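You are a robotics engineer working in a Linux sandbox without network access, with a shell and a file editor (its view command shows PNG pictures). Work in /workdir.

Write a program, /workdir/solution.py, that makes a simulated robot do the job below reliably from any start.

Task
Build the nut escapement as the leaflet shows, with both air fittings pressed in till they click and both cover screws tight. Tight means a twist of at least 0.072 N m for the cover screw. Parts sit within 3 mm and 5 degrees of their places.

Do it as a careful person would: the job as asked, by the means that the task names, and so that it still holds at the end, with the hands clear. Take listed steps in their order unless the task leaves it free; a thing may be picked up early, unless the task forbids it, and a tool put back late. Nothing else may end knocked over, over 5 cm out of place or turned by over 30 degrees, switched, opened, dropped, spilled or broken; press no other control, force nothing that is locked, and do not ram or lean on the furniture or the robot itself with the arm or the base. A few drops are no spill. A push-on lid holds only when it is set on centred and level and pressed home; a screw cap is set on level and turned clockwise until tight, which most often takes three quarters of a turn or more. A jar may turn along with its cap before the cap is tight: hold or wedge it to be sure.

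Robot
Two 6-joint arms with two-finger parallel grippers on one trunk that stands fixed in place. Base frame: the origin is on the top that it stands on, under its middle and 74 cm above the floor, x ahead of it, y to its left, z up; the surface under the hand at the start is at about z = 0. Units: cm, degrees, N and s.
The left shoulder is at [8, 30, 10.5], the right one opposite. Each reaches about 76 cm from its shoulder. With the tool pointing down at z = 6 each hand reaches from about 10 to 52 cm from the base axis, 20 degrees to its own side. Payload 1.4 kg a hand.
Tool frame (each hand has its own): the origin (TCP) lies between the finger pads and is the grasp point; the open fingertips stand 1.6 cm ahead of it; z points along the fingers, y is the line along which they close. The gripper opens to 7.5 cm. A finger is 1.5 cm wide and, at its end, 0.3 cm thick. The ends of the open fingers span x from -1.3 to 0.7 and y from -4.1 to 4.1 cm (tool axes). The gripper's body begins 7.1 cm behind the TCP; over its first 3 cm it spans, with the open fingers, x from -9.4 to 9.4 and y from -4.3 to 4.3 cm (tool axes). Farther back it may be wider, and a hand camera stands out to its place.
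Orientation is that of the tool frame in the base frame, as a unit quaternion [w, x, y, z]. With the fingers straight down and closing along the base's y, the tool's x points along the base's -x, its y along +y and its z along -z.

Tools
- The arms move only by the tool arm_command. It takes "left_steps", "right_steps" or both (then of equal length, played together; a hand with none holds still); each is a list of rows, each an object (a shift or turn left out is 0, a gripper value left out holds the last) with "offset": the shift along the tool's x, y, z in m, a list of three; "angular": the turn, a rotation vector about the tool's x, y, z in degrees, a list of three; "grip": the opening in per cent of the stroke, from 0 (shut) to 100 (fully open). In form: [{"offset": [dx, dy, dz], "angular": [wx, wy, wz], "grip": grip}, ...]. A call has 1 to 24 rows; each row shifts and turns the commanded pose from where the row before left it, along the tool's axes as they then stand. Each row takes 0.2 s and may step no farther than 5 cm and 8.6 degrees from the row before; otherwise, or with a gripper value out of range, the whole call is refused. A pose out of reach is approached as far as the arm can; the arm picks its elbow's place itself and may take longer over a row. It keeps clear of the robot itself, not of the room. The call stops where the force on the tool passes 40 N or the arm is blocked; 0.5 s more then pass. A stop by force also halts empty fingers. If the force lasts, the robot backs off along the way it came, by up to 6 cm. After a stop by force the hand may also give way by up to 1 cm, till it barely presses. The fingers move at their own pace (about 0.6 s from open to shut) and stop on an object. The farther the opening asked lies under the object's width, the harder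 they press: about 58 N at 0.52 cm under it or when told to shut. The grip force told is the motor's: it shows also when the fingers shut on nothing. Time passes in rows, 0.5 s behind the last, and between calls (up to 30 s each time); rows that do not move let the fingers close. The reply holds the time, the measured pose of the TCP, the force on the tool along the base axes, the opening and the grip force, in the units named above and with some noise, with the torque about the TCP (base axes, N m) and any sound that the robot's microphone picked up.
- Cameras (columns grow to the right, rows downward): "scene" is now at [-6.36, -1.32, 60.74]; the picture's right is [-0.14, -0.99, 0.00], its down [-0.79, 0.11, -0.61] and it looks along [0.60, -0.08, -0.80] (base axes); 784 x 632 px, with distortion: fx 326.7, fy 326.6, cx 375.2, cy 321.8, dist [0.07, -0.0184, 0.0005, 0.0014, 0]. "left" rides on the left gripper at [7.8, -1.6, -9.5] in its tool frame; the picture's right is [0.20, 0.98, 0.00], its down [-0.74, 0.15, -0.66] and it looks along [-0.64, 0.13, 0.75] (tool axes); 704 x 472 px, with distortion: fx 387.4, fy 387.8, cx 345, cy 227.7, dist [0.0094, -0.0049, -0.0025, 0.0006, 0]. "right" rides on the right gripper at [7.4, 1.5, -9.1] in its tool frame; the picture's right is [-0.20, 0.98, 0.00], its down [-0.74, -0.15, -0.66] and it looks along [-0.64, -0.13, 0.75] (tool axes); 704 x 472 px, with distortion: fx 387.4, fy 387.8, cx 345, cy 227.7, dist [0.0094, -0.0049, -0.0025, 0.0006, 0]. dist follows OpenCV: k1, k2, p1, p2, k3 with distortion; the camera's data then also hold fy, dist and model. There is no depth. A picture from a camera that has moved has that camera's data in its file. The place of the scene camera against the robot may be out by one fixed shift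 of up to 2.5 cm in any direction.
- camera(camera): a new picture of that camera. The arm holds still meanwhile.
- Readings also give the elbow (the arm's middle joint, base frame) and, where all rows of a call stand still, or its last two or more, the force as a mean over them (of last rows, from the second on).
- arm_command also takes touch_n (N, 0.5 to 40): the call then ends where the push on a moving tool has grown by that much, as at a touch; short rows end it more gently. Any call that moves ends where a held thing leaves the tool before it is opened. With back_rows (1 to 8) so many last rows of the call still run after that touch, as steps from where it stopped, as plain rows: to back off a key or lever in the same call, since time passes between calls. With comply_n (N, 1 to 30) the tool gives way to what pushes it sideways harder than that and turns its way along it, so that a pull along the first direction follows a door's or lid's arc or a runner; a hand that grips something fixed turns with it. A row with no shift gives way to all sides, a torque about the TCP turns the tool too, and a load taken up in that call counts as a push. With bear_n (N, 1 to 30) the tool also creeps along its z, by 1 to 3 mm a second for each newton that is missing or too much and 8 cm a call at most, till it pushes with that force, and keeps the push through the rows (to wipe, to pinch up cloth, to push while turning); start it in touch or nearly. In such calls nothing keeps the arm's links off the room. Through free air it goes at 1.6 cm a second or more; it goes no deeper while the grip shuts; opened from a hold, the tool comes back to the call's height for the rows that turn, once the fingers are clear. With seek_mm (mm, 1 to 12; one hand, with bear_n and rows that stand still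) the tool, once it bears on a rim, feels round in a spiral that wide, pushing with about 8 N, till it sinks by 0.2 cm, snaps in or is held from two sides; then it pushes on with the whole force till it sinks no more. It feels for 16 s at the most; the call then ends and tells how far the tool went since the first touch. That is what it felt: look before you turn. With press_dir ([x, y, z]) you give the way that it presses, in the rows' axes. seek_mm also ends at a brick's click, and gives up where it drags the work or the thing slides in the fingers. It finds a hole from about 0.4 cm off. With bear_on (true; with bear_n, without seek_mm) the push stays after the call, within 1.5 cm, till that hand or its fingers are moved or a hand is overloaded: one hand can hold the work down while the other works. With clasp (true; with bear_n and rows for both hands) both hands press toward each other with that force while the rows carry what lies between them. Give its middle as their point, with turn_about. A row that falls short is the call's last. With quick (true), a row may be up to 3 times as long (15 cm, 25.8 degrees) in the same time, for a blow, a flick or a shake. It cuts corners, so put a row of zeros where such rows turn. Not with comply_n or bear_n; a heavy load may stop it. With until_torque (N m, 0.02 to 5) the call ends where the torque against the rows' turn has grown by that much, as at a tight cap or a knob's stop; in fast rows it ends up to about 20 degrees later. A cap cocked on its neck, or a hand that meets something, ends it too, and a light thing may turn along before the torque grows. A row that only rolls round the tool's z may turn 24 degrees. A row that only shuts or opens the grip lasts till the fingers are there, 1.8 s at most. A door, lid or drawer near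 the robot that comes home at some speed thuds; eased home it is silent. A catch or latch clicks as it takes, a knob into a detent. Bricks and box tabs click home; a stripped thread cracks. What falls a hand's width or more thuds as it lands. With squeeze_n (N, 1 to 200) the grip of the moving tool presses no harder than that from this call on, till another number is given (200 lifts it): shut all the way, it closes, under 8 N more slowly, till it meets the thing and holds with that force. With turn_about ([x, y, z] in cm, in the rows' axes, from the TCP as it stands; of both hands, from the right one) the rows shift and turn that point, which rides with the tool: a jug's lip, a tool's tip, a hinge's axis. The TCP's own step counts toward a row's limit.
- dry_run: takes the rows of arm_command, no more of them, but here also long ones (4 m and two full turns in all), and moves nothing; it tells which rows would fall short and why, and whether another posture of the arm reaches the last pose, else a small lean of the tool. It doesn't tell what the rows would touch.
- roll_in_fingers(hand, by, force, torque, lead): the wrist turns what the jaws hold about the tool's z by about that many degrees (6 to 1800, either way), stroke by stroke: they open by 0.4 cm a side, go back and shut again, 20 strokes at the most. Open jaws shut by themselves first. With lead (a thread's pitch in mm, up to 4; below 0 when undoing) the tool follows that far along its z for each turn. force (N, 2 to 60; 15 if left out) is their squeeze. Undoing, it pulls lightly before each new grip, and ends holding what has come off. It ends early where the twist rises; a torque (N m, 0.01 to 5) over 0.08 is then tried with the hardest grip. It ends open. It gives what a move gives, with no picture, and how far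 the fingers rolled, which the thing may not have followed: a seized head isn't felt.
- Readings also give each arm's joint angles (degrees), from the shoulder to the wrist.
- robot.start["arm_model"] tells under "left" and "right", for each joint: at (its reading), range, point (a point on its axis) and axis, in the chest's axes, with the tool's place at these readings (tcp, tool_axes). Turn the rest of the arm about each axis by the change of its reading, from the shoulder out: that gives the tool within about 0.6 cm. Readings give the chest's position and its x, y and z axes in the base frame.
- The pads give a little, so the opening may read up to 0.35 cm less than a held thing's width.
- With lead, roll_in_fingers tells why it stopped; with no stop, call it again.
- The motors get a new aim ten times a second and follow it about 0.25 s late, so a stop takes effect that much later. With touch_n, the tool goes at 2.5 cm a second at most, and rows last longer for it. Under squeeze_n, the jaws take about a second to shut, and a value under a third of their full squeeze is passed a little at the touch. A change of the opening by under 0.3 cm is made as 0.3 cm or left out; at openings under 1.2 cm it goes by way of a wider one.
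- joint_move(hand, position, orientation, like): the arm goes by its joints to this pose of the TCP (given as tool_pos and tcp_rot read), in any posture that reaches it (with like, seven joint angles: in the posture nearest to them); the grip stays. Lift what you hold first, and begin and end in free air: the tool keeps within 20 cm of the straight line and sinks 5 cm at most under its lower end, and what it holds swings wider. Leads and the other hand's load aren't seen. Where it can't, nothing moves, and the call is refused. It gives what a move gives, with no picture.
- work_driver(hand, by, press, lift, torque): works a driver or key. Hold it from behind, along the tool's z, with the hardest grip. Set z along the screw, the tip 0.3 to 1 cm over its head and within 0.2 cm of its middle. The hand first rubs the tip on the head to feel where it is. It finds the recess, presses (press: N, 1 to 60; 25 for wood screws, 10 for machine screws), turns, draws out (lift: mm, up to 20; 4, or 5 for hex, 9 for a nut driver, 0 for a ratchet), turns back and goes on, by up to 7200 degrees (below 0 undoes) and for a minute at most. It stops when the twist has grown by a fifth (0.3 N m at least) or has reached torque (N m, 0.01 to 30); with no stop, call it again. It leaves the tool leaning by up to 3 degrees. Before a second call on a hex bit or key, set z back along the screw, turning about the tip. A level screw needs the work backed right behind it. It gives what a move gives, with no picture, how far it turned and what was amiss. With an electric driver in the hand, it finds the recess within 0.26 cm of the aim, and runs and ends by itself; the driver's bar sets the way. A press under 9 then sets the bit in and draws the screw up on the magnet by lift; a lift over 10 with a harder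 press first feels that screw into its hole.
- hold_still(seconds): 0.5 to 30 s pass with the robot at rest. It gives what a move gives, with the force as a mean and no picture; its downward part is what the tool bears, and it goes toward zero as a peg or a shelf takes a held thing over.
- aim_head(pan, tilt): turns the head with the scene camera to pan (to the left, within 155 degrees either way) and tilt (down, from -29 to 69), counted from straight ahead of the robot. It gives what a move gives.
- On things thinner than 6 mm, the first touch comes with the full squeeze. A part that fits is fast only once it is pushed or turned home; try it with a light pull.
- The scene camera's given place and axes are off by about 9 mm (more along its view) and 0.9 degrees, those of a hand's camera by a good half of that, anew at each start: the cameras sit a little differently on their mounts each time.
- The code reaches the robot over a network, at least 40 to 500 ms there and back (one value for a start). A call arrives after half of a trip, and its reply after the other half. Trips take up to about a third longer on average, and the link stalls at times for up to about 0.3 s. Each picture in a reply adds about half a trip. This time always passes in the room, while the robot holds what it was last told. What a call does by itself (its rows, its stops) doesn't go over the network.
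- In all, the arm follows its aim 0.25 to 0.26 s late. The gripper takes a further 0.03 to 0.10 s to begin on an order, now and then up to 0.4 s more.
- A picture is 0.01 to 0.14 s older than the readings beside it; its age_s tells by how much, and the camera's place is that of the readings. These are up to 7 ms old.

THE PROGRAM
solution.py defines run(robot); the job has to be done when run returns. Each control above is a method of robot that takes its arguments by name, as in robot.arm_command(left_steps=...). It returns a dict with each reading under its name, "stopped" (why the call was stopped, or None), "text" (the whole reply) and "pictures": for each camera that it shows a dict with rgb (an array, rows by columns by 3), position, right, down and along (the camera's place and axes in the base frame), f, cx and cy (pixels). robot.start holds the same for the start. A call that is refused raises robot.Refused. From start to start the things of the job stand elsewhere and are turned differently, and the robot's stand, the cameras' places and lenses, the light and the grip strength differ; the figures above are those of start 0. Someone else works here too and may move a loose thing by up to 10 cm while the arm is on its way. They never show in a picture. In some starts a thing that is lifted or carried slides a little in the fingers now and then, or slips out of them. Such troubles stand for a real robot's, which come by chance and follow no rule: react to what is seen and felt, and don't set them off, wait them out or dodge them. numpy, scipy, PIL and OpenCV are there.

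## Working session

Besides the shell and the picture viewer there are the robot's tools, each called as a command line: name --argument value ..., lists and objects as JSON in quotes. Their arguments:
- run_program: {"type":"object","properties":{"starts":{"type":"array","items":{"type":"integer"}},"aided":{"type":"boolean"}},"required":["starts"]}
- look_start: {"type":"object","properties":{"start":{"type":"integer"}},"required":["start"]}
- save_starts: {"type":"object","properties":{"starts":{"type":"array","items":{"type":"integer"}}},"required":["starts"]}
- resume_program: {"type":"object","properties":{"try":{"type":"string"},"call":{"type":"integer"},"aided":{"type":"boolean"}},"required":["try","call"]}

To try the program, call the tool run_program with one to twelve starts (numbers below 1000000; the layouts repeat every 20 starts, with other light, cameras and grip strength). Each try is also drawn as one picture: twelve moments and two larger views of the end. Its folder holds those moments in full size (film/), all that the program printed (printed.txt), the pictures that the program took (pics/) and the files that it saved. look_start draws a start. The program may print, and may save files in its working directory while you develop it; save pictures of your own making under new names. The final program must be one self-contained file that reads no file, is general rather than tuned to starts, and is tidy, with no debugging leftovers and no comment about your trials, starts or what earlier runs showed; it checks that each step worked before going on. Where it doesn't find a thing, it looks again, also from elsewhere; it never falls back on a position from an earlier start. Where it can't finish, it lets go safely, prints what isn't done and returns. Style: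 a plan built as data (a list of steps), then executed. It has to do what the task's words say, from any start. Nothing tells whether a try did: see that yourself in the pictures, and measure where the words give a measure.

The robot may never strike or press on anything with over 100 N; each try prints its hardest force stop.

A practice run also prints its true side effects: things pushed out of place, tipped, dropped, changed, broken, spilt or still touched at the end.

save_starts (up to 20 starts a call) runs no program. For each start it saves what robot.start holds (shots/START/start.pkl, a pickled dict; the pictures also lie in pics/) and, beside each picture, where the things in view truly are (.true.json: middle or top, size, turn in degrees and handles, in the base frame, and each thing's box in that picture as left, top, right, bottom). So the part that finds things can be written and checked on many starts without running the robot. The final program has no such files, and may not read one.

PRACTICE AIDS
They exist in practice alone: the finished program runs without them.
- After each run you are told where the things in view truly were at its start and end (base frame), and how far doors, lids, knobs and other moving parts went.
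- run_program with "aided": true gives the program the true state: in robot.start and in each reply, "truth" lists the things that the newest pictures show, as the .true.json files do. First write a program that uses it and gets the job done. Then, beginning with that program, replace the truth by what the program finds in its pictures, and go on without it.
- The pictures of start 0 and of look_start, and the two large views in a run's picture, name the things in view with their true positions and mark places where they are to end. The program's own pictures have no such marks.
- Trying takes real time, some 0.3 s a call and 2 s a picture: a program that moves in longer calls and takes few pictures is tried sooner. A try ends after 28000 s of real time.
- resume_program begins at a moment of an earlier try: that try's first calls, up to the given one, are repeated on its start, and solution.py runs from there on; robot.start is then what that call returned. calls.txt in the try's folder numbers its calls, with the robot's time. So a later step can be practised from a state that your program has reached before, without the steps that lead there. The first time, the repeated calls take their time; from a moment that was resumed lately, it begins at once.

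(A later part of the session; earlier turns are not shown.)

```bash
cd /workdir/dev; cat b_shape.py; cat e_world.py
```

```text
from a_geom import *


# ---------------------------------------------------------------------------
# Shapes: the edges that a camera sees, and convex blocks that hide and collide
# ---------------------------------------------------------------------------

class Block:
    def __init__(self, corners, colour):
        self.corners, self.colour = np.array(corners, float), colour
        self.hull = ConvexHull(self.corners)
        self.planes = np.unique(self.hull.equations.round(5), axis=0)

    def skin(self, spacing):
        """Evenly scattered points of the surface and their normals."""
        a, b, c = self.corners[self.hull.simplices].transpose(1, 0, 2)
        area = np.cumsum(np.linalg.norm(np.cross(b - a, c - a), axis=1) / 2)
        index = np.arange(max(6, int(area[-1] / spacing ** 2))) + 0.5
        face = np.searchsorted(area, index / len(index) * area[-1])
        root, share = np.sqrt(index * 0.7548777 % 1)[:, None], (index * 0.5698403 % 1)[:, None]
        return a[face] + root * (b[face] - a[face] + share * (c[face] - b[face])), self.hull.equations[face, :3]


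def ring(centre, radius, axis=Z, count=16):
    """Points of a circle and its tangents there."""
    angles = np.arange(count)[:, None] * 2 * np.pi / count
    u, v = swing(Z, axis)[:, :2].T
    return centre + radius * (np.cos(angles) * u + np.sin(angles) * v), np.cos(angles) * v - np.sin(angles) * u


class Shape:
    def __init__(self, spacing=0.25):
        self.spacing = spacing
        self.marks = np.zeros((0, 7))
        self.rods, self.blocks, self.outlines = [], [], {}

    def mark(self, points, tangents, weight):
        if weight:
            rows = np.c_[points, np.broadcast_to(tangents, points.shape), np.full(len(points), weight)]
            self.marks = np.vstack([self.marks, rows])
        return self

    def line(self, a, b, weight=1.0):
        a, b = np.array(a, float), np.array(b, float)
        count = max(2, round(norm(b - a) / self.spacing))
        return self.mark(a + (b - a) * (np.arange(count)[:, None] + 0.5) / count, unit(b - a), weight)

    def loop(self, corners, weight=1.0):
        for a, b in zip(corners, corners[1:] + corners[:1]):
            self.line(a, b, weight)
        return self

    def circle(self, centre, radius, axis=Z, weight=1.0):
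        return self.mark(*ring(np.array(centre, float), radius, axis), weight)

    def block(self, corners, colour):
        self.blocks.append(Block(corners, colour))
        return self

    def prism(self, outline, low, high, colour, weight=1.0, foot=0.5):
        top, bottom = ([(x, y, z) for x, y in outline] for z in (high, low))
        for a, b in zip(top, bottom):
            self.line(a, b, 0.7 * weight)
        return self.loop(top, weight).loop(bottom, foot * weight).block(top + bottom, colour)

    def box(self, xs, ys, zs, colour, **weights):
        return self.prism([(xs[0], ys[0]), (xs[1], ys[0]), (xs[1], ys[1]), (xs[0], ys[1])], *zs, colour, **weights)

    def hexagon(self, radius, low, high, colour):
        return self.prism(ring(np.zeros(3), radius, count=6)[0][:, :2], low, high, colour, weight=0.7, foot=1.0)

    def rod(self, a, b, radius, colour, ends=(1.0, 1.0)):
        a, b = np.array(a, float), np.array(b, float)
        self.rods.append((a, b, radius, max(2, round(norm(b - a) / min(self.spacing, radius)))))
        self.circle(a, radius, unit(b - a), ends[0]).circle(b, radius, unit(b - a), ends[1])
        return self.block(np.vstack([ring(end, radius, unit(b - a), 10)[0] for end in (a, b)]), colour)

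    def holes(self, spots, radius, heights):
        for (x, y), z in itertools.product(spots, heights):
            self.circle((x, y, z), radius)
        return self

    def add(self, other, placed, weight=1.0):
        marks = other.marks
        self.marks = np.vstack([self.marks, np.c_[apply(placed, marks[:, :3]), marks[:, 3:6] @ placed[:3, :3].T,
                                                  marks[:, 6] * weight]])
        self.rods += [(apply(placed, a), apply(placed, b), radius, count) for a, b, radius, count in other.rods]
        self.blocks += [Block(apply(placed, block.corners), block.colour) for block in other.blocks]
        return self

    def corners(self):
        return np.vstack([block.corners for block in self.blocks])

    def middle(self):
        return (self.corners.min(axis=0) + self.corners.max(axis=0)) / 2

    def radius(self):
        return float(np.linalg.norm(self.corners - self.middle, axis=1).max())

    def skin(self):
        """Points of the surface, their normals and their colours."""
        spacing = math.sqrt(sum(block.hull.area for block in self.blocks) / 300)
        skins = [block.skin(spacing) for block in self.blocks]
        colours = [[block.colour] * len(points) for block, (points, _) in zip(self.blocks, skins)]
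        return np.vstack([s[0] for s in skins]), np.vstack([s[1] for s in skins]), np.concatenate(colours)

    def edges(self, eye):
        """Rows of point, tangent and weight for the edges that show from there."""
        rows = [self.marks]
        for a, b, radius, count in self.rods:
            axis = unit(b - a)
            toward = eye - a - axis * ((eye - a) @ axis)
            near = radius / max(norm(toward), 1.01 * radius)
            along = a + (b - a) * (np.arange(count)[:, None] + 0.5) / count
            for side in (1, -1):
                offset = near * unit(toward) + side * math.sqrt(1 - near ** 2) * np.cross(axis, unit(toward))
                rows.append(np.c_[along + radius * offset, np.tile(axis, (count, 1)), np.ones(count)])
        rows = np.vstack(rows)
        return rows[~self.hides(eye, rows[:, :3])]

    def hides(self, eye, points, grow=-0.015):
        """Which of the points lie behind the shape."""
        hidden = np.zeros(len(points), bool)
        for block in self.blocks:
            start = block.planes[:, :3] @ eye + block.planes[:, 3] - grow
            end = points @ block.planes[:, :3].T + block.planes[:, 3] - grow
            crossing = start / np.where(start == end, 1e-9, start - end)
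            enters = np.where((start > 0) & (end < start), crossing, 0.0).max(axis=1, initial=0.0)
            leaves = np.where((start <= 0) & (end > start), crossing, 1.0).min(axis=1, initial=1.0)
            hidden |= (enters < leaves) & ~((start > 0) & (end > 0)).any(axis=1)
        return hidden

    def gap(self, points):
        """About how far each point is from the shape; below zero inside it."""
        return np.min([(points @ block.planes[:, :3].T + block.planes[:, 3]).max(axis=-1)
                       for block in self.blocks], axis=0)

    def outline(self, eye):
        """Edges, coloured points inside the silhouette and points just outside it, from about that direction."""
        key = tuple(np.round(unit(eye - self.middle) * 7).astype(int))
        if key not in self.outlines:
            eye = self.middle + unit(key) * (25.0 + 2 * self.radius)
            points, normals, colours = self.skin
            front = ~self.hides(eye, points)
            margin = 0.25 + 0.03 * self.radius
            shell = points + 2 * margin * normals
            beside = ~self.hides(eye, eye + 3 * (shell - eye), margin)
            edges = self.edges(eye)
            self.outlines[key] = (edges[::1 + len(edges) // 160], points[front], colours[front],
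                                  shell[beside], colours[beside])
        return self.outlines[key]


def span(half):
    return -half, half


def strip_shape(width, height, rows, colour):
    """The plate, a rail or the cover: pin holes at the ends and screw holes in the middle."""
    shape = Shape(0.3).box(span(5.99), span(width / 2 - 0.007), (0, height), colour)
    shape.holes(itertools.product(span(4.5), rows), 0.35, (0, height))
    return shape.holes(itertools.product([0], rows), 0.29, (0, height))


def cover_shape():
    shape = strip_shape(4.8, 0.77, span(1.65), "amber")
    return shape.rod((2.6, 0, 0.77), (2.6, 0, 1.75), 0.94, "dark").circle((2.6, 0, 1.75), 0.64)


def guide_shape():
    return Shape(0.2).box(span(0.993), span(2.99), (0, 1.78), "red").holes([(0, -2), (0, 2)], 0.35, (0, 1.78))


def shuttle_shape():
    shape, side, high, floor, tail = Shape(0.2), 1.195, 2.78, 0.76, 0.95
    for xs, ys, top in ((span(side), (-3.3, -2.2), high), (span(side), (-0.39, 1.1), high), ((0.7, side), (-3.3, 1.1), high),
                        (span(side), (-3.3, 1.1), floor), (span(side), span(3.3), floor), (span(side), (1.0, 3.3), tail)):
        shape.box(xs, ys, (0, top), "light", weight=0)
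    rim = [(-side, -3.3, 0), (side, -3.3, 0), (side, 1.1, tail), (-side, 1.1, tail),
           (-side, -0.39, floor), (0.7, -0.39, floor), (0.7, -2.2, floor), (-side, -2.2, floor)]
    for x, y, z in rim:
        shape.line((x, y, z), (x, y, high), 0.7)
    shape.loop([(x, y, high) for x, y, _ in rim]).loop(rim[4:], 0.5)
    shape.loop([(-side, 1.1, tail), (side, 1.1, tail), (side, 3.3, tail), (-side, 3.3, tail)])
    shape.loop([(-side, -3.3, 0), (side, -3.3, 0), (side, 3.3, 0), (-side, 3.3, 0)], 0.7)
    for x in span(side):
        shape.line((x, 3.3, 0), (x, 3.3, tail))
    return shape.holes([(0, 2.3)], 0.38, (0, tail))


def cylinder_shape():
    shape = Shape(0.2).box(span(1.49), span(2.195), (0, 2.78), "grey").holes([(0, -1.3), (0, 1.3)], 0.35, (0, 2.78))
    shape.rod((0, -2.2, 1.62), (0, -3.85, 1.62), 0.4, "grey", ends=(0.5, 0))
    shape.rod((0, -4.43, 0.3), (0, -4.43, 1.1), 0.28, "grey", ends=(0, 0))
    return shape.box(span(0.59), (-5.02, -3.85), (1.1, 2.2), "dark", foot=1.0)


def fitting_shape():
    shape = Shape(0.15).rod((0, 0, 0.04), (0, 0, 0.77), 0.29, "chrome", ends=(1, 0)).hexagon(0.63, 0.77, 2.28, "chrome")
    return shape.rod((0, 0, 2.28), (0, 0, 2.68), 0.645, "blue").circle((0, 0, 2.68), 0.29, weight=0.5)


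def sensor_shape():
    shape = Shape(0.2).rod((0, 0, 0.1), (0, 0, 3.27), 0.6, "chrome", ends=(1, 0)).hexagon(0.925, 1.69, 2.07, "chrome")
    return shape.rod((0, 0, 3.27), (0, 0, 5.03), 0.68, "orange")


def screw_shape():
    return Shape(0.15).rod((0, 0, 0.05), (0, 0, 3.5), 0.245, "chrome", ends=(0.7, 0)).rod((0, 0, 3.5), (0, 0, 3.8), 0.44, "chrome")


def base_shape():
    shape = Shape(0.45).box(span(9.73), span(7.745), (0, 1.8), "dark", foot=0.2)
    shape.spacing = 0.2
    shape.box((3.53, 5.47), (-6.29, -5.33), (1.8, 2.58), "grey", foot=0.3)
    pins = [(x, y, 4.18) for x in (-7.25, 1.75) for y in (-4.9, -1.6)]
    for x, y, top in pins + [(6.8, -4.45, 3.05), (6.8, -0.45, 3.05), (4.5, 3.45, 2.87), (4.5, 6.05, 2.87)]:
        shape.rod((x, y, 1.8), (x, y, top), 0.29, "grey", ends=(0.3, 1))
    return shape.holes([(-2.75, -4.9), (-2.75, -1.6)], 0.3, [1.8])


def rest_shape(length):
    shape = Shape(0.4).box(span(3.4), span(length / 2), (0, 0.4), "brown", weight=0.7)
    for xs in ((-3.5, -2.7), (2.7, 3.5)):
        shape.box(xs, span(length / 2), (0.4, 1.2), "brown", foot=0.3)
    return shape


def stand_shape():
    shape = Shape(0.3).box(span(7.0), span(1.99), (0, 2.38), "grey", foot=0.3)
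    return shape.holes([(-5, 0), (0, 0)], 0.35, [2.38]).holes([(5, 0)], 0.65, [2.38])


def holder_shape():
    return Shape(0.3).box(span(4.5), span(1.99), (0, 2.58), "grey", foot=0.3)


def driver_shape():
    shape = Shape(0.4).rod((-10.1, 0, 1.55), (-8.9, 0, 1.55), 1.4, "brass", ends=(0.5, 0.5))
    shape.rod((-8.9, 0, 1.55), (-3.3, 0, 1.55), 1.55, "dark", ends=(0, 0))
    shape.rod((-3.3, 0, 1.55), (-0.2, 0, 1.55), 1.3, "brass", ends=(0.5, 0.3))
    return shape.rod((-0.2, 0, 1.55), (10.0, 0, 1.55), 0.33, "grey", ends=(0, 0))


def leaflet_shape():
    face = [(-21.0, -9.1, 0.1), (21.0, -9.1, 0.1), (21.0, 5.5, 26.4), (-21.0, 5.5, 26.4)]
    return Shape(1.0).loop(face).block(face + [(x, 9.6, 0.1) for x in span(21.0)], "light")


@functools.lru_cache(maxsize=None)
def fingers_shape(opening):
    """Both fingers in the tool frame."""
    shape = Shape(0.25)
    for side in (1, -1):
        def at(x, y, z):
            return np.array([x, side * (opening / 2 + y), z])
        tip, far_tip, outer_tip = at(0.71, -0.03, 1.27), at(-0.45, -0.03, 1.29), at(0.71, 0.24, 1.27)
        root, kink, knee = at(1.05, 0.22, -5.58), at(0.81, 0.66, -1.5), at(0.87, 2.08, -5.08)
        flank, shoulder = at(-2.28, 0.01, -0.78), at(-4.78, 0.19, -3.58)
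        shape.line(tip, root, 0.4).line(tip, far_tip, 1.5).line(tip, outer_tip, 2.0).line(far_tip, flank)
        shape.line(flank, shoulder).line(outer_tip, kink).line(kink, knee)
        waist = tip + 0.4 * (root - tip)
        shape.block([tip, far_tip, outer_tip, flank, kink, waist], "dark")
        shape.block([flank, kink, waist, knee, root, shoulder], "dark")
    return shape


@functools.lru_cache(maxsize=None)
def jaws_shape(opening):
    """The fingers up to the gripper's body, a little on the large side."""
    shape = Shape()
    for side in (1, -1):
        tip = [(0.72, -0.03, 1.45), (-0.46, -0.03, 1.45), (0.72, 0.28, 1.45), (-0.46, 0.28, 1.45)]
        waist = [(0.88, 0.0, -1.5), (0.85, 0.7, -1.5), (-2.95, 0.0, -1.5), (-2.95, 0.7, -1.5)]
        root = [(1.1, 0.1, -6.6), (1.0, 2.15, -5.0), (1.0, 2.15, -6.6), (-6.2, 0.1, -4.9), (-6.0, 1.9, -5.0),
                (-9.4, 0.1, -6.4), (-9.4, 1.5, -6.6)]
        for corners in (tip + waist, waist + root):
            shape.block([(x, side * (opening / 2 + y), z) for x, y, z in corners], "dark")
    return shape


@functools.lru_cache(maxsize=None)
def hand_shape(opening):
    """The whole gripper with its camera."""
    shape = Shape().add(jaws_shape(opening), np.eye(4))
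    shape.box((-9.4, 1.0), span(4.6), (-10.0, -6.6), "dark", weight=0)
    shape.box((-8.0, -0.8), span(3.6), (-19.0, -10.0), "dark", weight=0)
    camera = [(9.7, -8.1), (11.3, -9.9), (8.0, -13.5), (5.9, -11.0), (0.0, -14.0), (0.0, -16.0)]
    for corners in (camera[:4], camera[2:]):
        shape.block([(x, y, z) for x, z in corners for y in span(4.0)], "dark")
    return shape
from c_vision import *
from d_arm import *


# ---------------------------------------------------------------------------
# The things of the job
# ---------------------------------------------------------------------------

UPRIGHT, ON_REST = np.eye(4), shift(z=1.2)
ON_SIDE = [turn(axis, angle) for axis in (Y, X) for angle in (90, -90)]


def lying(shape, tipped):
    return shift(z=-apply(tipped, shape.corners)[:, 2].min()) @ tipped


class Thing:
    """'period' is the turn about its own z that changes nothing. 'stances' are its usual ways to lie, 'tips' rare ones."""

    def __init__(self, name, shape, period, stances=(UPRIGHT,), tips=()):
        self.name, self.shape, self.period = name, shape, period
        self.stances, self.odd_stances = stances, [lying(shape, tip) for tip in tips]
        self.pose, self.stance, self.last_spot, self.on_base, self.confirmed = None, None, None, None, False

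    @property
    def fitted(self):
< truncated lines 322-358 >
...N_SIDE[2:3] + leaning[:1]),
              Thing("second rail", rail, 180, (ON_REST, UPRIGHT), ON_SIDE[2:3] + leaning[:1]),
              Thing("cover", cover_shape(), 360, (UPRIGHT, ON_REST), leaning + [turn(X, 15), turn(X, -15)]),
              Thing("plate rest", rest_shape(15.0), 180),
              Thing("cover rest", rest_shape(6.0), 180),
              Thing("holder", holder_shape(), 180),
              Thing("shuttle", shuttle_shape(), 360, tips=ON_SIDE[:2]),
              Thing("cylinder", cylinder_shape(), 360, tips=ON_SIDE[:2]),
              Thing("sensor", sensor_shape(), 60, tips=[turn(X, 92)]),
              Thing("first fitting", fitting, 60, on_flat),
              Thing("second fitting", fitting, 60, on_flat),
              Thing("first screw", screw, 10, [shift(z=0.45)], [turn(X, 87)]),
              Thing("second screw", screw, 10, [shift(z=0.45)], [turn(X, 87)])]
    return {thing.name: thing for thing in things}


def arm_shape(arm, with_hand):
    """The mount and the links of an arm in the base frame, on the large side."""
    x, y, z = arm.shoulder
    joints = [frame[:3, 3] for frame in link_frames(arm.shoulder, arm.links())]
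    shape = Shape().box((x - 4.5, x + 4.5), (y - 11, y + 11), (0, 0.5), "dark").rod((x, y, 0), (x, y, z + 5), 6.0, "dark")
    for a, b, radius in zip(joints[1:3 + with_hand], joints[2:5], (5.0, 5.5, 4.5)):
        for start, end in itertools.pairwise(np.linspace(a - 3 * unit(b - a), b + 4 * unit(b - a), 4)):
            shape.rod(start, end, radius, "dark")
    return shape.add(hand_shape(round(arm.opening, 1)), arm.true_pose()) if with_hand else shape


# ---------------------------------------------------------------------------
# Keeping track of where the things are
# ---------------------------------------------------------------------------

GRIPPER_BODY_ROW = 385
LEVEL = spread_of(0.6, 0.6, 0.03, 0.2, 0.2, 6.0)
LOOSE = spread_of(0.6, 0.6, 0.6, 6.0, 6.0, 6.0)
FIXED = spread_of(0.03, 0.03, 0.03, 0.1, 0.1, 0.08)
TABLE = np.stack(np.meshgrid(np.arange(-2.0, 66.0), np.arange(-75.0, 76.0), [0.0], indexing="ij"), axis=-1)[:, :, 0]


class Shot:
    """A picture from an arm's camera or, with no arm, from the scene camera."""

    def __init__(self, data, mat, errors, arms, arm=None):
        self.picture, self.errors, self.arm, self.stated = Picture(data, mat), errors, arm, stated_pose(data)
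        self.screens = []
        if arm:
            self.links, self.picture.blind[GRIPPER_BODY_ROW:] = arm.links(), 1
            self.screens.append((jaws_shape(round(arm.opening, 2)), inverse(arm.camera)))
            if arm.held:
                self.screens.append((arm.held.thing.shape, inverse(arm.camera) @ arm.held.pose))
        for other in arms:
            self.picture.blind |= self.picture.silhouette(arm_shape(other, other is not arm), inverse(self.camera()), 2)
        self.blind = np.max([self.picture.blind] + [self.picture.silhouette(*screen, 2) for screen in self.screens], axis=0)
        self.slopes = errors.slopes(self.camera)

    def camera(self, values=None):
        values = self.errors.values if values is None else values
        if self.arm:
            return self.arm.true_pose(self.links, values) @ self.arm.camera
        return self.stated @ from_twist(values[ERRORS["scene"]])


class Sighting:
    """The fit of a shape that should lie at the guess, give or take the freedom and the errors."""

    def __init__(self, shot, view, guess, freedom, tries=1, start=None, stance=None, is_base=False):
        self.shot, self.view, self.stance, back = shot, view, stance, inverse(shot.camera())
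        self.expected = back @ guess
        self.slopes = -carrier(self.expected) @ shot.slopes
        if is_base:
            self.slopes[:, ERRORS["base"]] = np.eye(6)[:, [0, 1, 5]]
        self.prior = self.slopes @ shot.errors.spread @ self.slopes.T + freedom
        if start is None:
            self.match = best_fit([view], self.expected, self.prior, tries)
        else:
            self.match = fit([view], back @ start, self.expected, self.prior, 0.5 * view.scale(back @ start))
        self.change = twist_of(inverse(self.expected) @ self.match.seen)
        self.inner, self.outer = view.colouring(self.match.seen)
        self.score = 0.55 * self.match.support + 0.33 * self.inner + 0.12 * self.outer
        self.merit = self.score * (0.75 + 0.25 * self.match.in_sight)
        self.good = self.score > 0.68 and self.inner > 0.4 and self.match.in_sight > 0.3

    @property
    def pose(self):
        return self.shot.camera() @ self.match.seen

    def teach(self):
        self.shot.errors.update(self.slopes, self.prior, self.change, self.match.spread)


def planar(freedom, placed):
    """A spread that is told along the table's axes, in the axes of a thing placed so."""
    return carried(freedom, pose(matrix=placed[:3, :3]))


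class World:
    def __init__(self, robot):
        self.robot, self.errors, self.things = robot, Errors(), make_things()
        self.arms = [Arm(robot, side, self.errors) for side in ("left", "right")]
        self.base, self.base_anchor = self.things["base"], None
        self.screws = [self.things["first screw"], self.things["second screw"]]
        self.mats = {name: mat_tone(data["rgb"]) for name, data in robot.start["pictures"].items()}
        self.bare = np.zeros(TABLE.shape[:2], bool)

    def known(self, *without):
        return [thing for thing in self.things.values() if thing.pose is not None and thing not in without]

    def view(self, shot, thing, placed):
        back = inverse(shot.camera())
        eye, middle = shot.camera()[:3, 3], apply(placed, thing.shape.middle)
        screens = [(other.shape, back @ other.pose) for other in self.known(thing)
                   if norm(np.cross(other.middle - eye, unit(middle - eye))) < other.shape.radius + thing.shape.radius]
        return View(shot.picture, thing.shape, shot.screens + screens)

    def taken(self, shot, *without):
        back = inverse(shot.camera())
        layers = [shot.picture.silhouette(thing.shape, back @ thing.pose, 1) for thing in self.known(*without)]
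        return np.max(layers + [shot.blind], axis=0)

    def map_table(self, shot):
        """Notes where the picture shows the bare mat."""
        points = apply(inverse(shot.camera()), TABLE.reshape(-1, 3))
        pixels = shot.picture.project(points)
        shown = shot.picture.shows(pixels) & (shot.picture.at(shot.blind, pixels) == 0) & (points[:, 2] > 0.3 * np.linalg.norm(points, axis=1))
        bare = shot.picture.at(shot.picture.colours[COLOUR_INDEX["mat"]], pixels) > 0.3
        shown &= bare | (shot.picture.at(self.taken(shot), pixels) == 0)
        self.bare = np.where(shown, bare, self.bare.ravel()).reshape(self.bare.shape)

    def on_table(self, spot, margin):
        ys = TABLE[0, self.bare.sum(axis=0) > 10, 1]
        return 3 - margin < spot[0] < 68 + margin and ys.min() + 3 - margin < spot[1] < ys.max() - 3 + margin

    def sight(self, shot, thing, guess, stance):
        """Fits a thing in the stance guessed or, where that is clearly better, lying anyhow."""
        view = self.view(shot, thing, guess)
        best = Sighting(shot, view, guess, LOOSE if stance is None else planar(LEVEL, guess), start=guess, stance=stance)
        if shot.arm and thing.shape.radius > 3 and best.score > 0.5 and (best.score < 0.88 or stance is None):
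            loose = Sighting(shot, view, best.pose, LOOSE, 4)
            best = loose if loose.merit > best.merit + 0.03 or stance is None else best
        for level in thing.stances if best.stance is None else ():
            moved = best.pose @ inverse(level)
            if abs(moved[2, 3]) < 0.4 and tilt_of(moved) < 3.5:
                guess = flat(*moved[:2, 3], yaw=yaw_of(moved)) @ level
                return Sighting(shot, view, guess, planar(LEVEL, guess), start=best.pose, stance=level)
        return best

    def search(self, shot, thing, allowed, stances):
        """The best sighting of a thing in one of the stances on the allowed part of the table, if it is a good one."""
        search, options = Search(shot.picture, shot.camera(), self.taken(shot, thing), shot.blind), [(0.0, None)]
        for rank, stance in enumerate(stances):
            period = thing.period if tilt_of(stance) < 1 else 360
            for guess in search.candidates(thing.shape, stance, period, allowed, 4):
                sighting = self.sight(shot, thing, guess, None if 3 < tilt_of(stance) < 80 else stance)
                options.append((sighting.good * (sighting.merit - 0.02 * (rank > 0)), sighting))
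        return max(options, key=lambda option: option[0])[1]

    def accept(self, thing, sighting):
        if sighting.shot.arm and sighting.stance is not None and sighting.score > 0.85 and thing.shape.radius > 3:
            sighting.teach()
        thing.pose, thing.stance = sighting.pose, sighting.stance
        thing.confirmed = sighting.view.scale(sighting.match.seen) > 11
        if thing.name == "holder":
            for screw, x in zip(self.screws, span(2.2)):
                if screw.last_spot is None and not screw.confirmed:
                    screw.pose, screw.stance = thing.pose @ shift(x) @ screw.stances[0], screw.stances[0]

    def check(self, shot, thing):
        """Looks whether a thing is still about where it was, and forgets it if not."""
        middle = thing.middle
        sighting = self.sight(shot, thing, thing.guess(), thing.stance) if thing.confirmed else None
        for stances in (thing.stances, thing.odd_stances):
            if not sighting or not sighting.good or sighting.score < 0.76:
                other = self.search(shot, thing, lambda spot, margin: norm((spot - middle)[:2]) < 3 + margin, stances)
                if other and not (sighting and sighting.good and sighting.merit > other.merit):
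                    sighting = other
        if sighting and sighting.good:
            self.accept(thing, sighting)
        else:
            thing.forget()

    def in_sight(self, shot, thing):
        seen = inverse(shot.camera()) @ thing.pose
        view = self.view(shot, thing, thing.pose)
        return view.scale(seen) > 11 and view.edges(seen)[4] > 0.5

    def missing(self):
        held = [arm.held.thing for arm in self.arms if arm.held]
        return [thing for thing in self.things.values() if thing.pose is None and thing not in held]

    def find(self, shot, things, wanted=None):
        """Searches the picture for these things; for the wanted one also in its rare stances."""
        for thing in things:
            if thing in self.screws and thing is not wanted:
                continue
            sighting = self.search(shot, thing, self.on_table, thing.stances)
            if not sighting and thing is wanted:
                sighting = self.search(shot, thing, self.on_table, thing.odd_stances)
            if sighting:
                self.accept(thing, sighting)

    def review(self, shot, wanted=None):
        """Brings what is known of the loose things up to date with a hand camera's picture."""
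        for thing in self.known(self.base, self.things["leaflet"]):
            if thing is wanted or not (thing.fitted or thing in self.screws) and self.in_sight(shot, thing):
                self.check(shot, thing)
        self.find(shot, self.missing(), wanted)
        self.map_table(shot)

    def blank_spots(self):
        """Points to look at: those with the most table about them that is neither bare nor known come first."""
        blank = ~self.bare
        for thing in self.known():
            blank &= np.linalg.norm(TABLE - thing.middle, axis=2) > thing.shape.radius + 1
        spots = [np.array([x, self.base.middle[1] + y, 0.0]) for x in (16, 32, 47) for y in (-36, -18, 0, 18, 36)]
        return sorted(spots, key=lambda spot: -(blank & (np.abs(TABLE - spot).max(axis=2) < 9)).sum())

    # -- The base and what is on it -------------------------------------------

    def anchor_base(self, sighting):
        self.base_anchor = flat(*sighting.pose[:2, 3], yaw=yaw_of(sighting.pose))
        self.errors.values[ERRORS["base"]] = 0.0
        self.errors.loosen("base", (4.0, 4.0, 5.0))
        self.take_base(self.sight_base(sighting.shot, sighting.pose))

    def base_guess(self):
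        x, y, yaw = self.errors.values[ERRORS["base"]]
        return self.base_anchor @ flat(x, y, yaw=yaw)

    def sight_base(self, shot, start=None):
        guess = self.base_guess()
        return Sighting(shot, self.view(shot, self.base, guess), guess, FIXED, 1, start, is_base=True)

    def take_base(self, sighting):
        sighting.teach()
        self.base.pose = sighting.pose if sighting.shot.arm else self.base_guess()
        for thing in self.known():
            thing.pose = self.base.pose @ thing.on_base if thing.fitted else thing.pose

    def locate_base(self, shot):
        sighting = self.sight_base(shot)
        if sighting.match.support < 0.72 or norm(sighting.change[:3]) > 0.8:
            middle, search = self.base.middle, Search(shot.picture, shot.camera(), shot.blind, shot.blind)
            starts = search.candidates(self.base.shape, UPRIGHT, 360, lambda spot, margin: norm(spot - middle) < 9 + margin, 4)
            sighting = max([sighting] + [self.sight_base(shot, start) for start in starts], key=lambda each: each.merit)
        if sighting.match.support > 0.55:
            self.take_base(sighting)
        return sighting.match.support > 0.55

    def locate_fitted(self, shot, thing):
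        """Measures where within its play a fitted thing lies."""
        view = self.view(shot, thing, thing.pose)
        match = best_fit([view], inverse(shot.camera()) @ thing.pose, spread_of(0.04, 0.04, 0.02, 0.1, 0.1, 0.5))
        if match.support > 0.6:
            thing.pose = shot.camera() @ match.seen
            thing.on_base = inverse(self.base.pose) @ thing.pose

    def sits(self, shot, thing, seats):
        """Whether the picture shows the thing in one of the seats; if so it counts as fitted."""
        seat = seats[0] if thing.pose is None else max(seats, key=lambda each: np.trace(each[:3, :3].T @ thing.pose[:3, :3]))
        view, back = self.view(shot, thing, seat), inverse(shot.camera())
        snug, loose = (best_fit([view], back @ seat, spread, tries) for spread, tries in
                       ((spread_of(0.05, 0.05, 0.03, 0.3, 0.3, 0.6 if thing.period > 60 else 20), 3),
                        (spread_of(0.2, 0.2, 0.6, 4.0, 4.0, 4.0 if thing.period > 60 else 20), 8)))
        fits = snug.support > max(loose.support - 0.1, 0.55) and norm(twist_of(inverse(back @ seat) @ snug.seen)[:3]) < 0.22
        thing.pose, thing.stance, thing.confirmed = shot.camera() @ (snug if fits else loose).seen, None, True
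        if fits:
            thing.on_base = inverse(self.base.pose) @ thing.pose
        elif loose.support < 0.7 or view.colouring(loose.seen)[0] < 0.5:
            thing.forget()
        return fits
```

```bash
cd /workdir/dev; sed -n 20,70p e_world.py; cat c_vision.py
```

```text
    def __init__(self, name, shape, period, stances=(UPRIGHT,), tips=()):
        self.name, self.shape, self.period = name, shape, period
        self.stances, self.odd_stances = stances, [lying(shape, tip) for tip in tips]
        self.pose, self.stance, self.last_spot, self.on_base, self.confirmed = None, None, None, None, False

    @property
    def fitted(self):
        return self.on_base is not None

    @property
    def middle(self):
        return apply(self.pose, self.shape.middle)

    def guess(self):
        """The pose, set exactly into the stance that it has."""
        if self.stance is None:
            return self.pose
        moved = self.pose @ inverse(self.stance)
        return flat(*moved[:2, 3], yaw=yaw_of(moved)) @ self.stance

    def stance_of(self, placed):
        return min([*self.stances, *self.odd_stances, UPRIGHT], key=lambda stance: norm(stance[2] - placed[2]))

    def nearest_turn(self, other):
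        """Of the poses that are as good as its own, the one most like the other."""
        turns = [self.pose @ turn(Z, angle) for angle in range(0, 360, self.period if self.period > 60 else 1)]
        return max(turns, key=lambda turned: np.trace(turned[:3, :3].T @ other[:3, :3]))

    def forget(self):
        self.last_spot = self.middle if self.pose is not None else self.last_spot
        self.pose, self.on_base, self.confirmed = None, None, False


def make_things():
    """Large and boldly coloured things come first, so that they can't be taken for the small ones."""
    rail, fitting, screw = strip_shape(1.5, 0.97, [0], "grey"), fitting_shape(), screw_shape()
    on_flat, leaning = [lying(fitting, turn(X, 88))], [turn(Y, angle) for angle in (-11, 11, -22, 22)]
    things = [Thing("base", base_shape(), 360),
              Thing("leaflet", leaflet_shape(), 360),
              Thing("guide", guide_shape(), 180, tips=ON_SIDE[:1]),
              Thing("driver", driver_shape(), 360),
              Thing("plate", strip_shape(4.8, 0.77, span(1.65), "brass"), 180, (ON_REST, UPRIGHT), leaning[:1]),
              Thing("stand", stand_shape(), 360),
              Thing("first rail", rail, 180, (ON_REST, UPRIGHT), ON_SIDE[2:3] + leaning[:1]),
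              Thing("second rail", rail, 180, (ON_REST, UPRIGHT), ON_SIDE[2:3] + leaning[:1]),
              Thing("cover", cover_shape(), 360, (UPRIGHT, ON_REST), leaning + [turn(X, 15), turn(X, -15)]),
              Thing("plate rest", rest_shape(15.0), 180),
              Thing("cover rest", rest_shape(6.0), 180),
              Thing("holder", holder_shape(), 180),
              Thing("shuttle", shuttle_shape(), 360, tips=ON_SIDE[:2]),
              Thing("cylinder", cylinder_shape(), 360, tips=ON_SIDE[:2]),
from b_shape import *


# ---------------------------------------------------------------------------
# Pictures, and fitting a shape's edges to them
# ---------------------------------------------------------------------------

# Each colour's range of warmth, greenness and brightness, as logarithms counted from the mat's.
COLOURS = {"mat": ((-0.25, 0.2), (-0.15, 0.15), (-9, 9)),
           "grey": ((0.2, 0.9), (-0.13, 0.13), (-9, 9)),
           "chrome": ((0.15, 0.9), (-0.13, 0.13), (-9, 9)),
           "light": ((0.3, 0.95), (-0.13, 0.13), (-0.2, 9)),
           "dark": ((0.2, 0.85), (-0.13, 0.13), (-9, 0.3)),
           "brass": ((0.95, 9), (0.09, 9), (-9, 9)),
           "amber": ((0.75, 1.9), (0.02, 0.35), (-9, 0.4)),
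           "brown": ((0.85, 1.8), (-0.2, 0.05), (-9, 9)),
           "red": ((0.8, 9), (-9, -0.25), (-9, 9)),
           "orange": ((1.3, 9), (-0.38, 0.2), (-0.3, 9)),
           "blue": ((-9, -0.2), (-0.25, 0.35), (-9, 9))}
COLOUR_INDEX = {name: index for index, name in enumerate(COLOURS)}
DIRECTIONS = 8


def tones(rgb):
    red, green, blue = np.log(cv2.GaussianBlur(rgb.astype(np.float32), (0, 0), 0.7) + 6).transpose(2, 0, 1)
    return np.stack([red - blue, green - blue - 0.55 * (red - blue), (red + green + blue) / 3])


def mat_tone(rgb):
    """The tone of the blue mat, which fills much of the picture."""
    values = tones(rgb).reshape(3, -1)
    bluish = values[0] < np.percentile(values[0], 12) + 0.1
    return np.median(values[:, bluish], axis=1)


class Picture:
    def __init__(self, data, mat):
        self.rgb, self.mat = data["rgb"], mat
        self.focal = np.array([data["f"], data.get("fy", data["f"])])
        self.centre = np.array([data["cx"], data["cy"]])
        self.lens = np.array(data.get("dist", np.zeros(5)), float)
        self.size = np.array(self.rgb.shape[1::-1])
        self.image = cv2.GaussianBlur(self.rgb.astype(np.float32) / 255, (0, 0), 0.6)
        self.blind = np.zeros(self.rgb.shape[:2], np.uint8)

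    def project(self, points):
        """Pixels of points in the camera's frame."""
        depth = np.maximum(points[..., 2], 0.5)
        x, y = np.clip(points[..., 0] / depth, -3, 3), np.clip(points[..., 1] / depth, -3, 3)
        k1, k2, p1, p2, k3 = self.lens
        r = np.minimum(x * x + y * y, 2.6)
        bulge = 1 + r * (k1 + r * (k2 + r * k3))
        return self.centre + self.focal * np.stack([x * bulge + 2 * p1 * x * y + p2 * (r + 2 * x * x),
                                                    y * bulge + 2 * p2 * x * y + p1 * (r + 2 * y * y)], axis=-1)

    def rays(self, pixels):
        plane = ((np.array(pixels, float) - self.centre) / self.focal).reshape(-1, 1, 2)
        return np.c_[cv2.undistortPoints(plane, np.eye(3), self.lens).reshape(-1, 2), np.ones(len(plane))]

    def at(self, layer, pixels):
        columns, rows = np.clip(np.round(pixels), 0, self.size - 1).astype(int).T
        return layer[..., rows, columns]

    def shows(self, pixels):
        return ((pixels > 3) & (pixels < self.size - 4)).all(axis=-1) & (self.at(self.blind, pixels) == 0)

    def silhouette(self, shape, seen, margin=0):
        layer = np.zeros_like(self.blind)
        for block in shape.blocks:
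            corners = apply(seen, block.corners)
            if corners[:, 2].min() > 0.5:
                cv2.fillConvexPoly(layer, cv2.convexHull(np.round(self.project(corners)).astype(np.int32)), 1)
        return cv2.dilate(layer, np.ones((2 * margin + 1,) * 2, np.uint8))

    def colours(self):
        """For each colour, how well each pixel has it."""
        values = tones(self.rgb) - self.mat[:, None, None].astype(np.float32)
        layers = {name: np.min([np.clip(0.5 + np.minimum(value - low, high - value) / soft, 0, 1)
                                for value, (low, high), soft in zip(values, ranges, (0.16, 0.08, 0.4))], axis=0)
                  for name, ranges in COLOURS.items()}
        glare = np.clip((self.image[..., :2].min(axis=2) - 0.85) / 0.1, 0, 0.8)
        for name, alike in (("brass", glare), ("amber", glare), ("grey", glare), ("chrome", glare),
                            ("light", 0.7 * layers["grey"]), ("dark", 0.5 * layers["grey"])):
            layers[name] = np.maximum(layers[name], alike)
        return np.array(list(layers.values()))

    def slopes(self):
        """For each direction, how clearly each pixel lies on an edge with that normal."""
        across, down = (cv2.Sobel(self.image, -1, *order) / 8 for order in ((1, 0), (0, 1)))
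        xx, yy, xy = (across ** 2).sum(axis=2), (down ** 2).sum(axis=2), (across * down).sum(axis=2)
        contrast = (xx + yy) / (self.image.mean(axis=2) + 0.15) ** 2
        angle = np.arctan2(2 * xy, xx - yy)
        return np.array([contrast / (contrast + 0.07 ** 2) * np.maximum(np.cos(angle - 2 * np.pi * k / DIRECTIONS), 0) ** 2
                         for k in range(DIRECTIONS)], np.float32)

    def crossings(self, pixels, normals, reach):
        """Offsets and strengths of the strongest edges across each normal."""
        steps = np.arange(-reach - 1.5, reach + 1.6, 0.5)
        profile = sum(cv2.remap(self.image, ((pixels + aside * normals[:, ::-1] * (-1, 1))[:, None]
                                             + steps[:, None] * normals[:, None]).astype(np.float32),
                                None, cv2.INTER_CUBIC, borderMode=cv2.BORDER_REPLICATE) for aside in (-1, 0, 1)) / 3
        slope = np.linalg.norm(profile[:, 2:] - profile[:, :-2], axis=2)
        before, here, after = slope[:, :-2], slope[:, 1:-1], slope[:, 2:]
        peak = (here > before) & (here >= after)
        strength = peak * here / (profile[:, 2:-2].mean(axis=2) + 0.15)
        offset = steps[2:-2] + peak * 0.25 * (before - after) / np.minimum(before - 2 * here + after, -1e-9)
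        best = np.argsort(-strength, axis=1)[:, :5]
        return np.take_along_axis(offset, best, 1), np.take_along_axis(strength, best, 1)


class View:
    """A shape to be found in a picture, and the screens (shape and pose in the camera's frame) that may hide it."""

    def __init__(self, picture, shape, screens=()):
        self.picture, self.shape, self.screens = picture, shape, screens

    def scale(self, seen):
        """Pixels to the centimetre."""
        return self.picture.focal[0] / norm(apply(seen, self.shape.middle))

    def open_to_sight(self, points):
        clear = self.picture.shows(self.picture.project(points)) & (points[:, 2] > 2)
        for shape, seen in self.screens:
            back = inverse(seen)
            clear[clear] = ~shape.hides(back[:3, 3], apply(back, points[clear]), 0.06)
        return clear

    def edges(self, seen):
        """Points, weights, pixels and normals of the edges in sight, and their share of all that face the camera."""
        rows = self.shape.edges(inverse(seen)[:3, 3])
        points = apply(seen, rows[:, :3])
        pixels = self.picture.project(points)
        run = self.picture.project(points + 0.01 * rows[:, 3:6] @ seen[:3, :3].T) - pixels
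        keep = self.open_to_sight(points) & (np.linalg.norm(run, axis=1) * points[:, 2] > 0.002 * self.picture.focal[0])
        return rows[keep, :3], rows[keep, 6], pixels[keep], unit(run[keep])[:, ::-1] * (-1, 1), keep.sum() / max(len(keep), 1)

    def shifts(self, seen, points, normals):
        """How each edge point moves along its normal, in pixels, as the pose changes."""
        local = apply(seen, points)
        scaled = normals * self.picture.focal / local[:, 2:]
        along = np.c_[scaled, -(scaled * local[:, :2]).sum(axis=1) / local[:, 2]] @ seen[:3, :3]
        return np.c_[along, np.radians(np.cross(points, along))]

    def colouring(self, seen):
        """How well the silhouette has the shape's colours, and how well its surroundings lack them."""
        _, inner, inner_colours, outer, outer_colours = self.shape.outline(inverse(seen)[:3, 3])
        means = []
        for points, colours, mirroring in ((inner, inner_colours, 0.5), (outer, outer_colours, 0.0)):
            points = apply(seen, points)
            clear = self.open_to_sight(points)
            layers = self.picture.at(self.picture.colours, self.picture.project(points[clear]))
            values = layers[[COLOUR_INDEX[colour] for colour in colours[clear]], np.arange(clear.sum())]
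            values = np.maximum(values, mirroring * (colours[clear] == "chrome"))
            means.append((values.sum() + 0.5) / (len(values) + 1))
        return float(means[0]), float(1 - means[1])


class Match:
    """A pose in the camera's frame, its spread, and the share of the edges that the picture bears out."""

    def __init__(self, seen, spread, support=0.0, in_sight=0.0, count=0):
        self.seen, self.spread, self.support, self.in_sight, self.count = seen, spread, support, in_sight, count


def nearest_edges(offsets, strengths, expected, blur):
    """The likely offset of each edge point and the trust in it."""
    odds = strengths ** 2 / (strengths ** 2 + 0.06 ** 2) * np.sqrt(np.minimum(strengths, 0.6))
    odds = odds * np.exp(-0.5 * ((offsets - expected[:, None]) / blur) ** 2)
    total = odds.sum(axis=1)
    return (odds * offsets).sum(axis=1) / np.maximum(total, 1e-12), total / (total + 0.03)


def fit(views, start, expected, spread, blur):
    """Moves a pose till the edges lie on the pictures' edges, starting from 'blur' pixels off."""
    seen, stiffness = start, np.linalg.inv(spread)
    for blur in np.geomspace(max(blur, 1.0), 0.7, 3 + int(2.2 * math.log(max(blur, 1.0)))):
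        found = []
        for view in views:
            points, weights, pixels, normals, in_sight = view.edges(seen)
            if len(points) < 8:
                return Match(expected, spread)
            found.append((view, points, weights, pixels, normals,
                          view.picture.crossings(pixels, normals, max(3, round(2.5 * blur)))))
        for _ in range(3):
            total, pull = stiffness.copy(), -stiffness @ twist_of(inverse(expected) @ seen)
            borne, weight = 0.0, 0.0
            for view, points, weights, pixels, normals, crossings in found:
                moved = ((view.picture.project(apply(seen, points)) - pixels) * normals).sum(axis=1)
                offset, trust = nearest_edges(*crossings, moved, blur)
                shifts = view.shifts(seen, points, normals)
                weighted = shifts.T * trust * weights / (2 * blur) ** 2
                total, pull = total + weighted @ shifts, pull + weighted @ (offset - moved)
                borne, weight = borne + trust @ weights, weight + weights.sum()
            seen = seen @ from_twist(np.linalg.solve(total, pull))
    return Match(seen, np.linalg.inv(total), borne / weight, in_sight, len(points))


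def best_fit(views, expected, spread, tries=1):
    """The best of several fits that start scattered as widely as the pose is uncertain."""
    points, _, _, normals, _ = views[0].edges(expected)
    if len(points) < 8:
        return Match(expected, spread)
    shifts = views[0].shifts(expected, points, normals)
    blur = math.sqrt(((shifts @ spread) * shifts).sum(axis=1).mean())
    scatter = np.random.default_rng(0).multivariate_normal(np.zeros(6), spread, tries)
    matches = [fit(views, expected, expected, spread, min(blur, 14.0))]
    for index, twist in enumerate(scatter[1:]):
        matches.append(fit(views, expected @ from_twist(twist * (index > 0)), expected, spread, min(blur / 2, 3 + index % 3 * 3)))
    return max(matches, key=lambda match: match.support * match.count ** 0.25
               * (1 - 0.002 * surprise(twist_of(inverse(expected) @ match.seen), spread)))


def surprise(change, spread):
    return float(change @ np.linalg.solve(spread, change))


def spread_of(*deviations):
    return np.diag(np.square(np.array(deviations, float)))


def carrier(relative):
    """What a small change of one frame does to another, which has the pose 'relative' in the first."""
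    axes, origin = relative[:3, :3], relative[:3, 3]
    return np.block([[axes.T, axes.T @ np.radians(np.cross(np.eye(3), origin)).T], [np.zeros((3, 3)), axes.T]])


def carried(spread, relative):
    return carrier(relative) @ spread @ carrier(relative).T


# ---------------------------------------------------------------------------
# Searching a picture for a shape that lies in a known way, anywhere and turned anyhow
# ---------------------------------------------------------------------------

TILE = 48


class Search:
    def __init__(self, picture, camera, taken, blind):
        """'camera' is the camera's pose; 'taken' marks the pixels of other things and 'blind' those of the robot."""
        self.picture, self.camera, self.blind = picture, camera, blind
        self.taken = np.maximum(taken, blind).astype(np.float32)
        self.stacks = {}

    def stack(self, step):
        """Edge layers, then colour layers, then layers for the lack of each colour, one cell to 'step' pixels."""
        if step not in self.stacks:
            free, seeing = 1 - self.taken, 1 - self.blind
            slopes = np.array([cv2.dilate(layer, np.ones((step | 1,) * 2, np.uint8)) for layer in self.picture.slopes])
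            layers = np.vstack([(1.4 * slopes - 0.8 * slopes.mean(axis=0)) * seeing + 0.2 * (1 - seeing),
                                self.picture.colours * free + 0.4 * self.taken,
                                (1 - self.picture.colours) * free + 0.7 * self.taken]).astype(np.float32)
            cells = np.array([cv2.GaussianBlur(cv2.blur(layer, (step | 1,) * 2)[::step, ::step], (0, 0), 0.6) for layer in layers])
            width = TILE // step
            padded = np.pad(cells, ((0, 0), (width, width), (width, width)), constant_values=0.25)
            self.stacks[step] = np.lib.stride_tricks.sliding_window_view(padded, (width, width), axis=(1, 2))
        return self.stacks[step]

    def on_plane(self, pixels, height):
        rays = self.picture.rays(pixels) @ self.camera[:3, :3].T
        return self.camera[:3, 3] + rays * (height - self.camera[2, 3]) / np.minimum(rays[:, 2:], -0.05)

    def scores(self, shape, placed, step):
        """How well the shape matches at each shift within a tile."""
        seen = inverse(self.camera) @ placed
        edges, inner, inner_colours, outer, outer_colours = shape.outline(inverse(seen)[:3, 3])
        pixels = self.picture.project(apply(seen, np.vstack([edges[:, :3], inner, outer, edges[:, :3] + 0.05 * edges[:, 3:6]])))
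        run = pixels[-len(edges):] - pixels[:len(edges)]
        layers = np.r_[np.round(np.arctan2(run[:, 0], -run[:, 1]) / np.pi * DIRECTIONS).astype(int) % DIRECTIONS,
                       [DIRECTIONS + COLOUR_INDEX[colour] for colour in inner_colours],
                       [DIRECTIONS + len(COLOURS) + COLOUR_INDEX[colour] for colour in outer_colours]].astype(int)
        weights = np.r_[0.5 * edges[:, 6] / edges[:, 6].sum(), np.full(len(inner), 0.33 / len(inner)),
                        np.full(len(outer), 0.17 / max(len(outer), 1))].astype(np.float32)
        stack = self.stack(step)
        cells = np.round(pixels[:-len(edges)] / step).astype(int) + TILE // step - TILE // step // 2
        columns, rows = np.clip(cells, 0, np.array(stack.shape[2:0:-1]) - 1).T
        return np.tensordot(weights, stack[layers, rows, columns], 1)

    def candidates(self, shape, lying, period, allowed, count):
        """The best poses, each 'lying' moved and turned in the plane; the looks repeat every 'period' degrees."""
        middle = apply(lying, shape.middle)
        lying = shift(-middle[0], -middle[1]) @ lying
        own = self.picture.colours[[COLOUR_INDEX[colour] for colour in set(shape.skin[2])]].max(axis=0) * (1 - self.taken)
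        own, found = cv2.blur(own, (3, 3)), []
        for u, v in itertools.product(*(range(TILE // 2, size + TILE // 2, TILE) for size in self.picture.size)):
            spot = self.on_plane([(u, v)], middle[2])[0]
            distance = norm(spot - self.camera[:3, 3])
            scale = self.picture.focal[0] / apply(inverse(self.camera), spot)[2]
            half = TILE // 2 + int(0.3 * shape.radius * scale)
            coloured = own[max(v - half, 0):v + half, max(u - half, 0):u + half]
            if not allowed(spot, 0.13 * distance) or (coloured > 0.5).sum() < min(0.25 * (shape.radius * scale) ** 2, 250):
                continue
            step = max(size for size in (1, 2, 3, 4, 6, 8) if size <= max(1, (0.12 + 0.04 * shape.radius) * scale))
            turns = np.arange(0, period, period / math.ceil(period / min(20, 3.2 * math.degrees(step / scale / shape.radius))))
            scores = np.array([self.scores(shape, flat(*spot[:2], yaw=yaw) @ lying, step) for yaw in turns])
            peaks = (scores == maximum_filter(scores, (3, 7, 7), mode=("wrap", "nearest", "nearest"))) & (scores > 0.8 * scores.max())
            for index, row, column in np.argwhere(peaks):
                pixel = np.array([u, v]) + (np.array([column, row]) - TILE // step // 2) * step
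                found.append((scores[index, row, column], self.on_plane([pixel], middle[2])[0], turns[index]))
        chosen = []
        for _, spot, yaw in sorted(found, key=lambda item: -item[0]):
            if len(chosen) < count and allowed(spot, 0.0) and all(
                    norm(spot - other) > 0.3 + 0.15 * shape.radius or abs(wrap((yaw - turned) * 360 / period)) * period / 360 > 25
                    for other, turned in chosen):
                chosen.append((spot, yaw))
        return [flat(*spot[:2], yaw=yaw) @ lying for spot, yaw in chosen]
```

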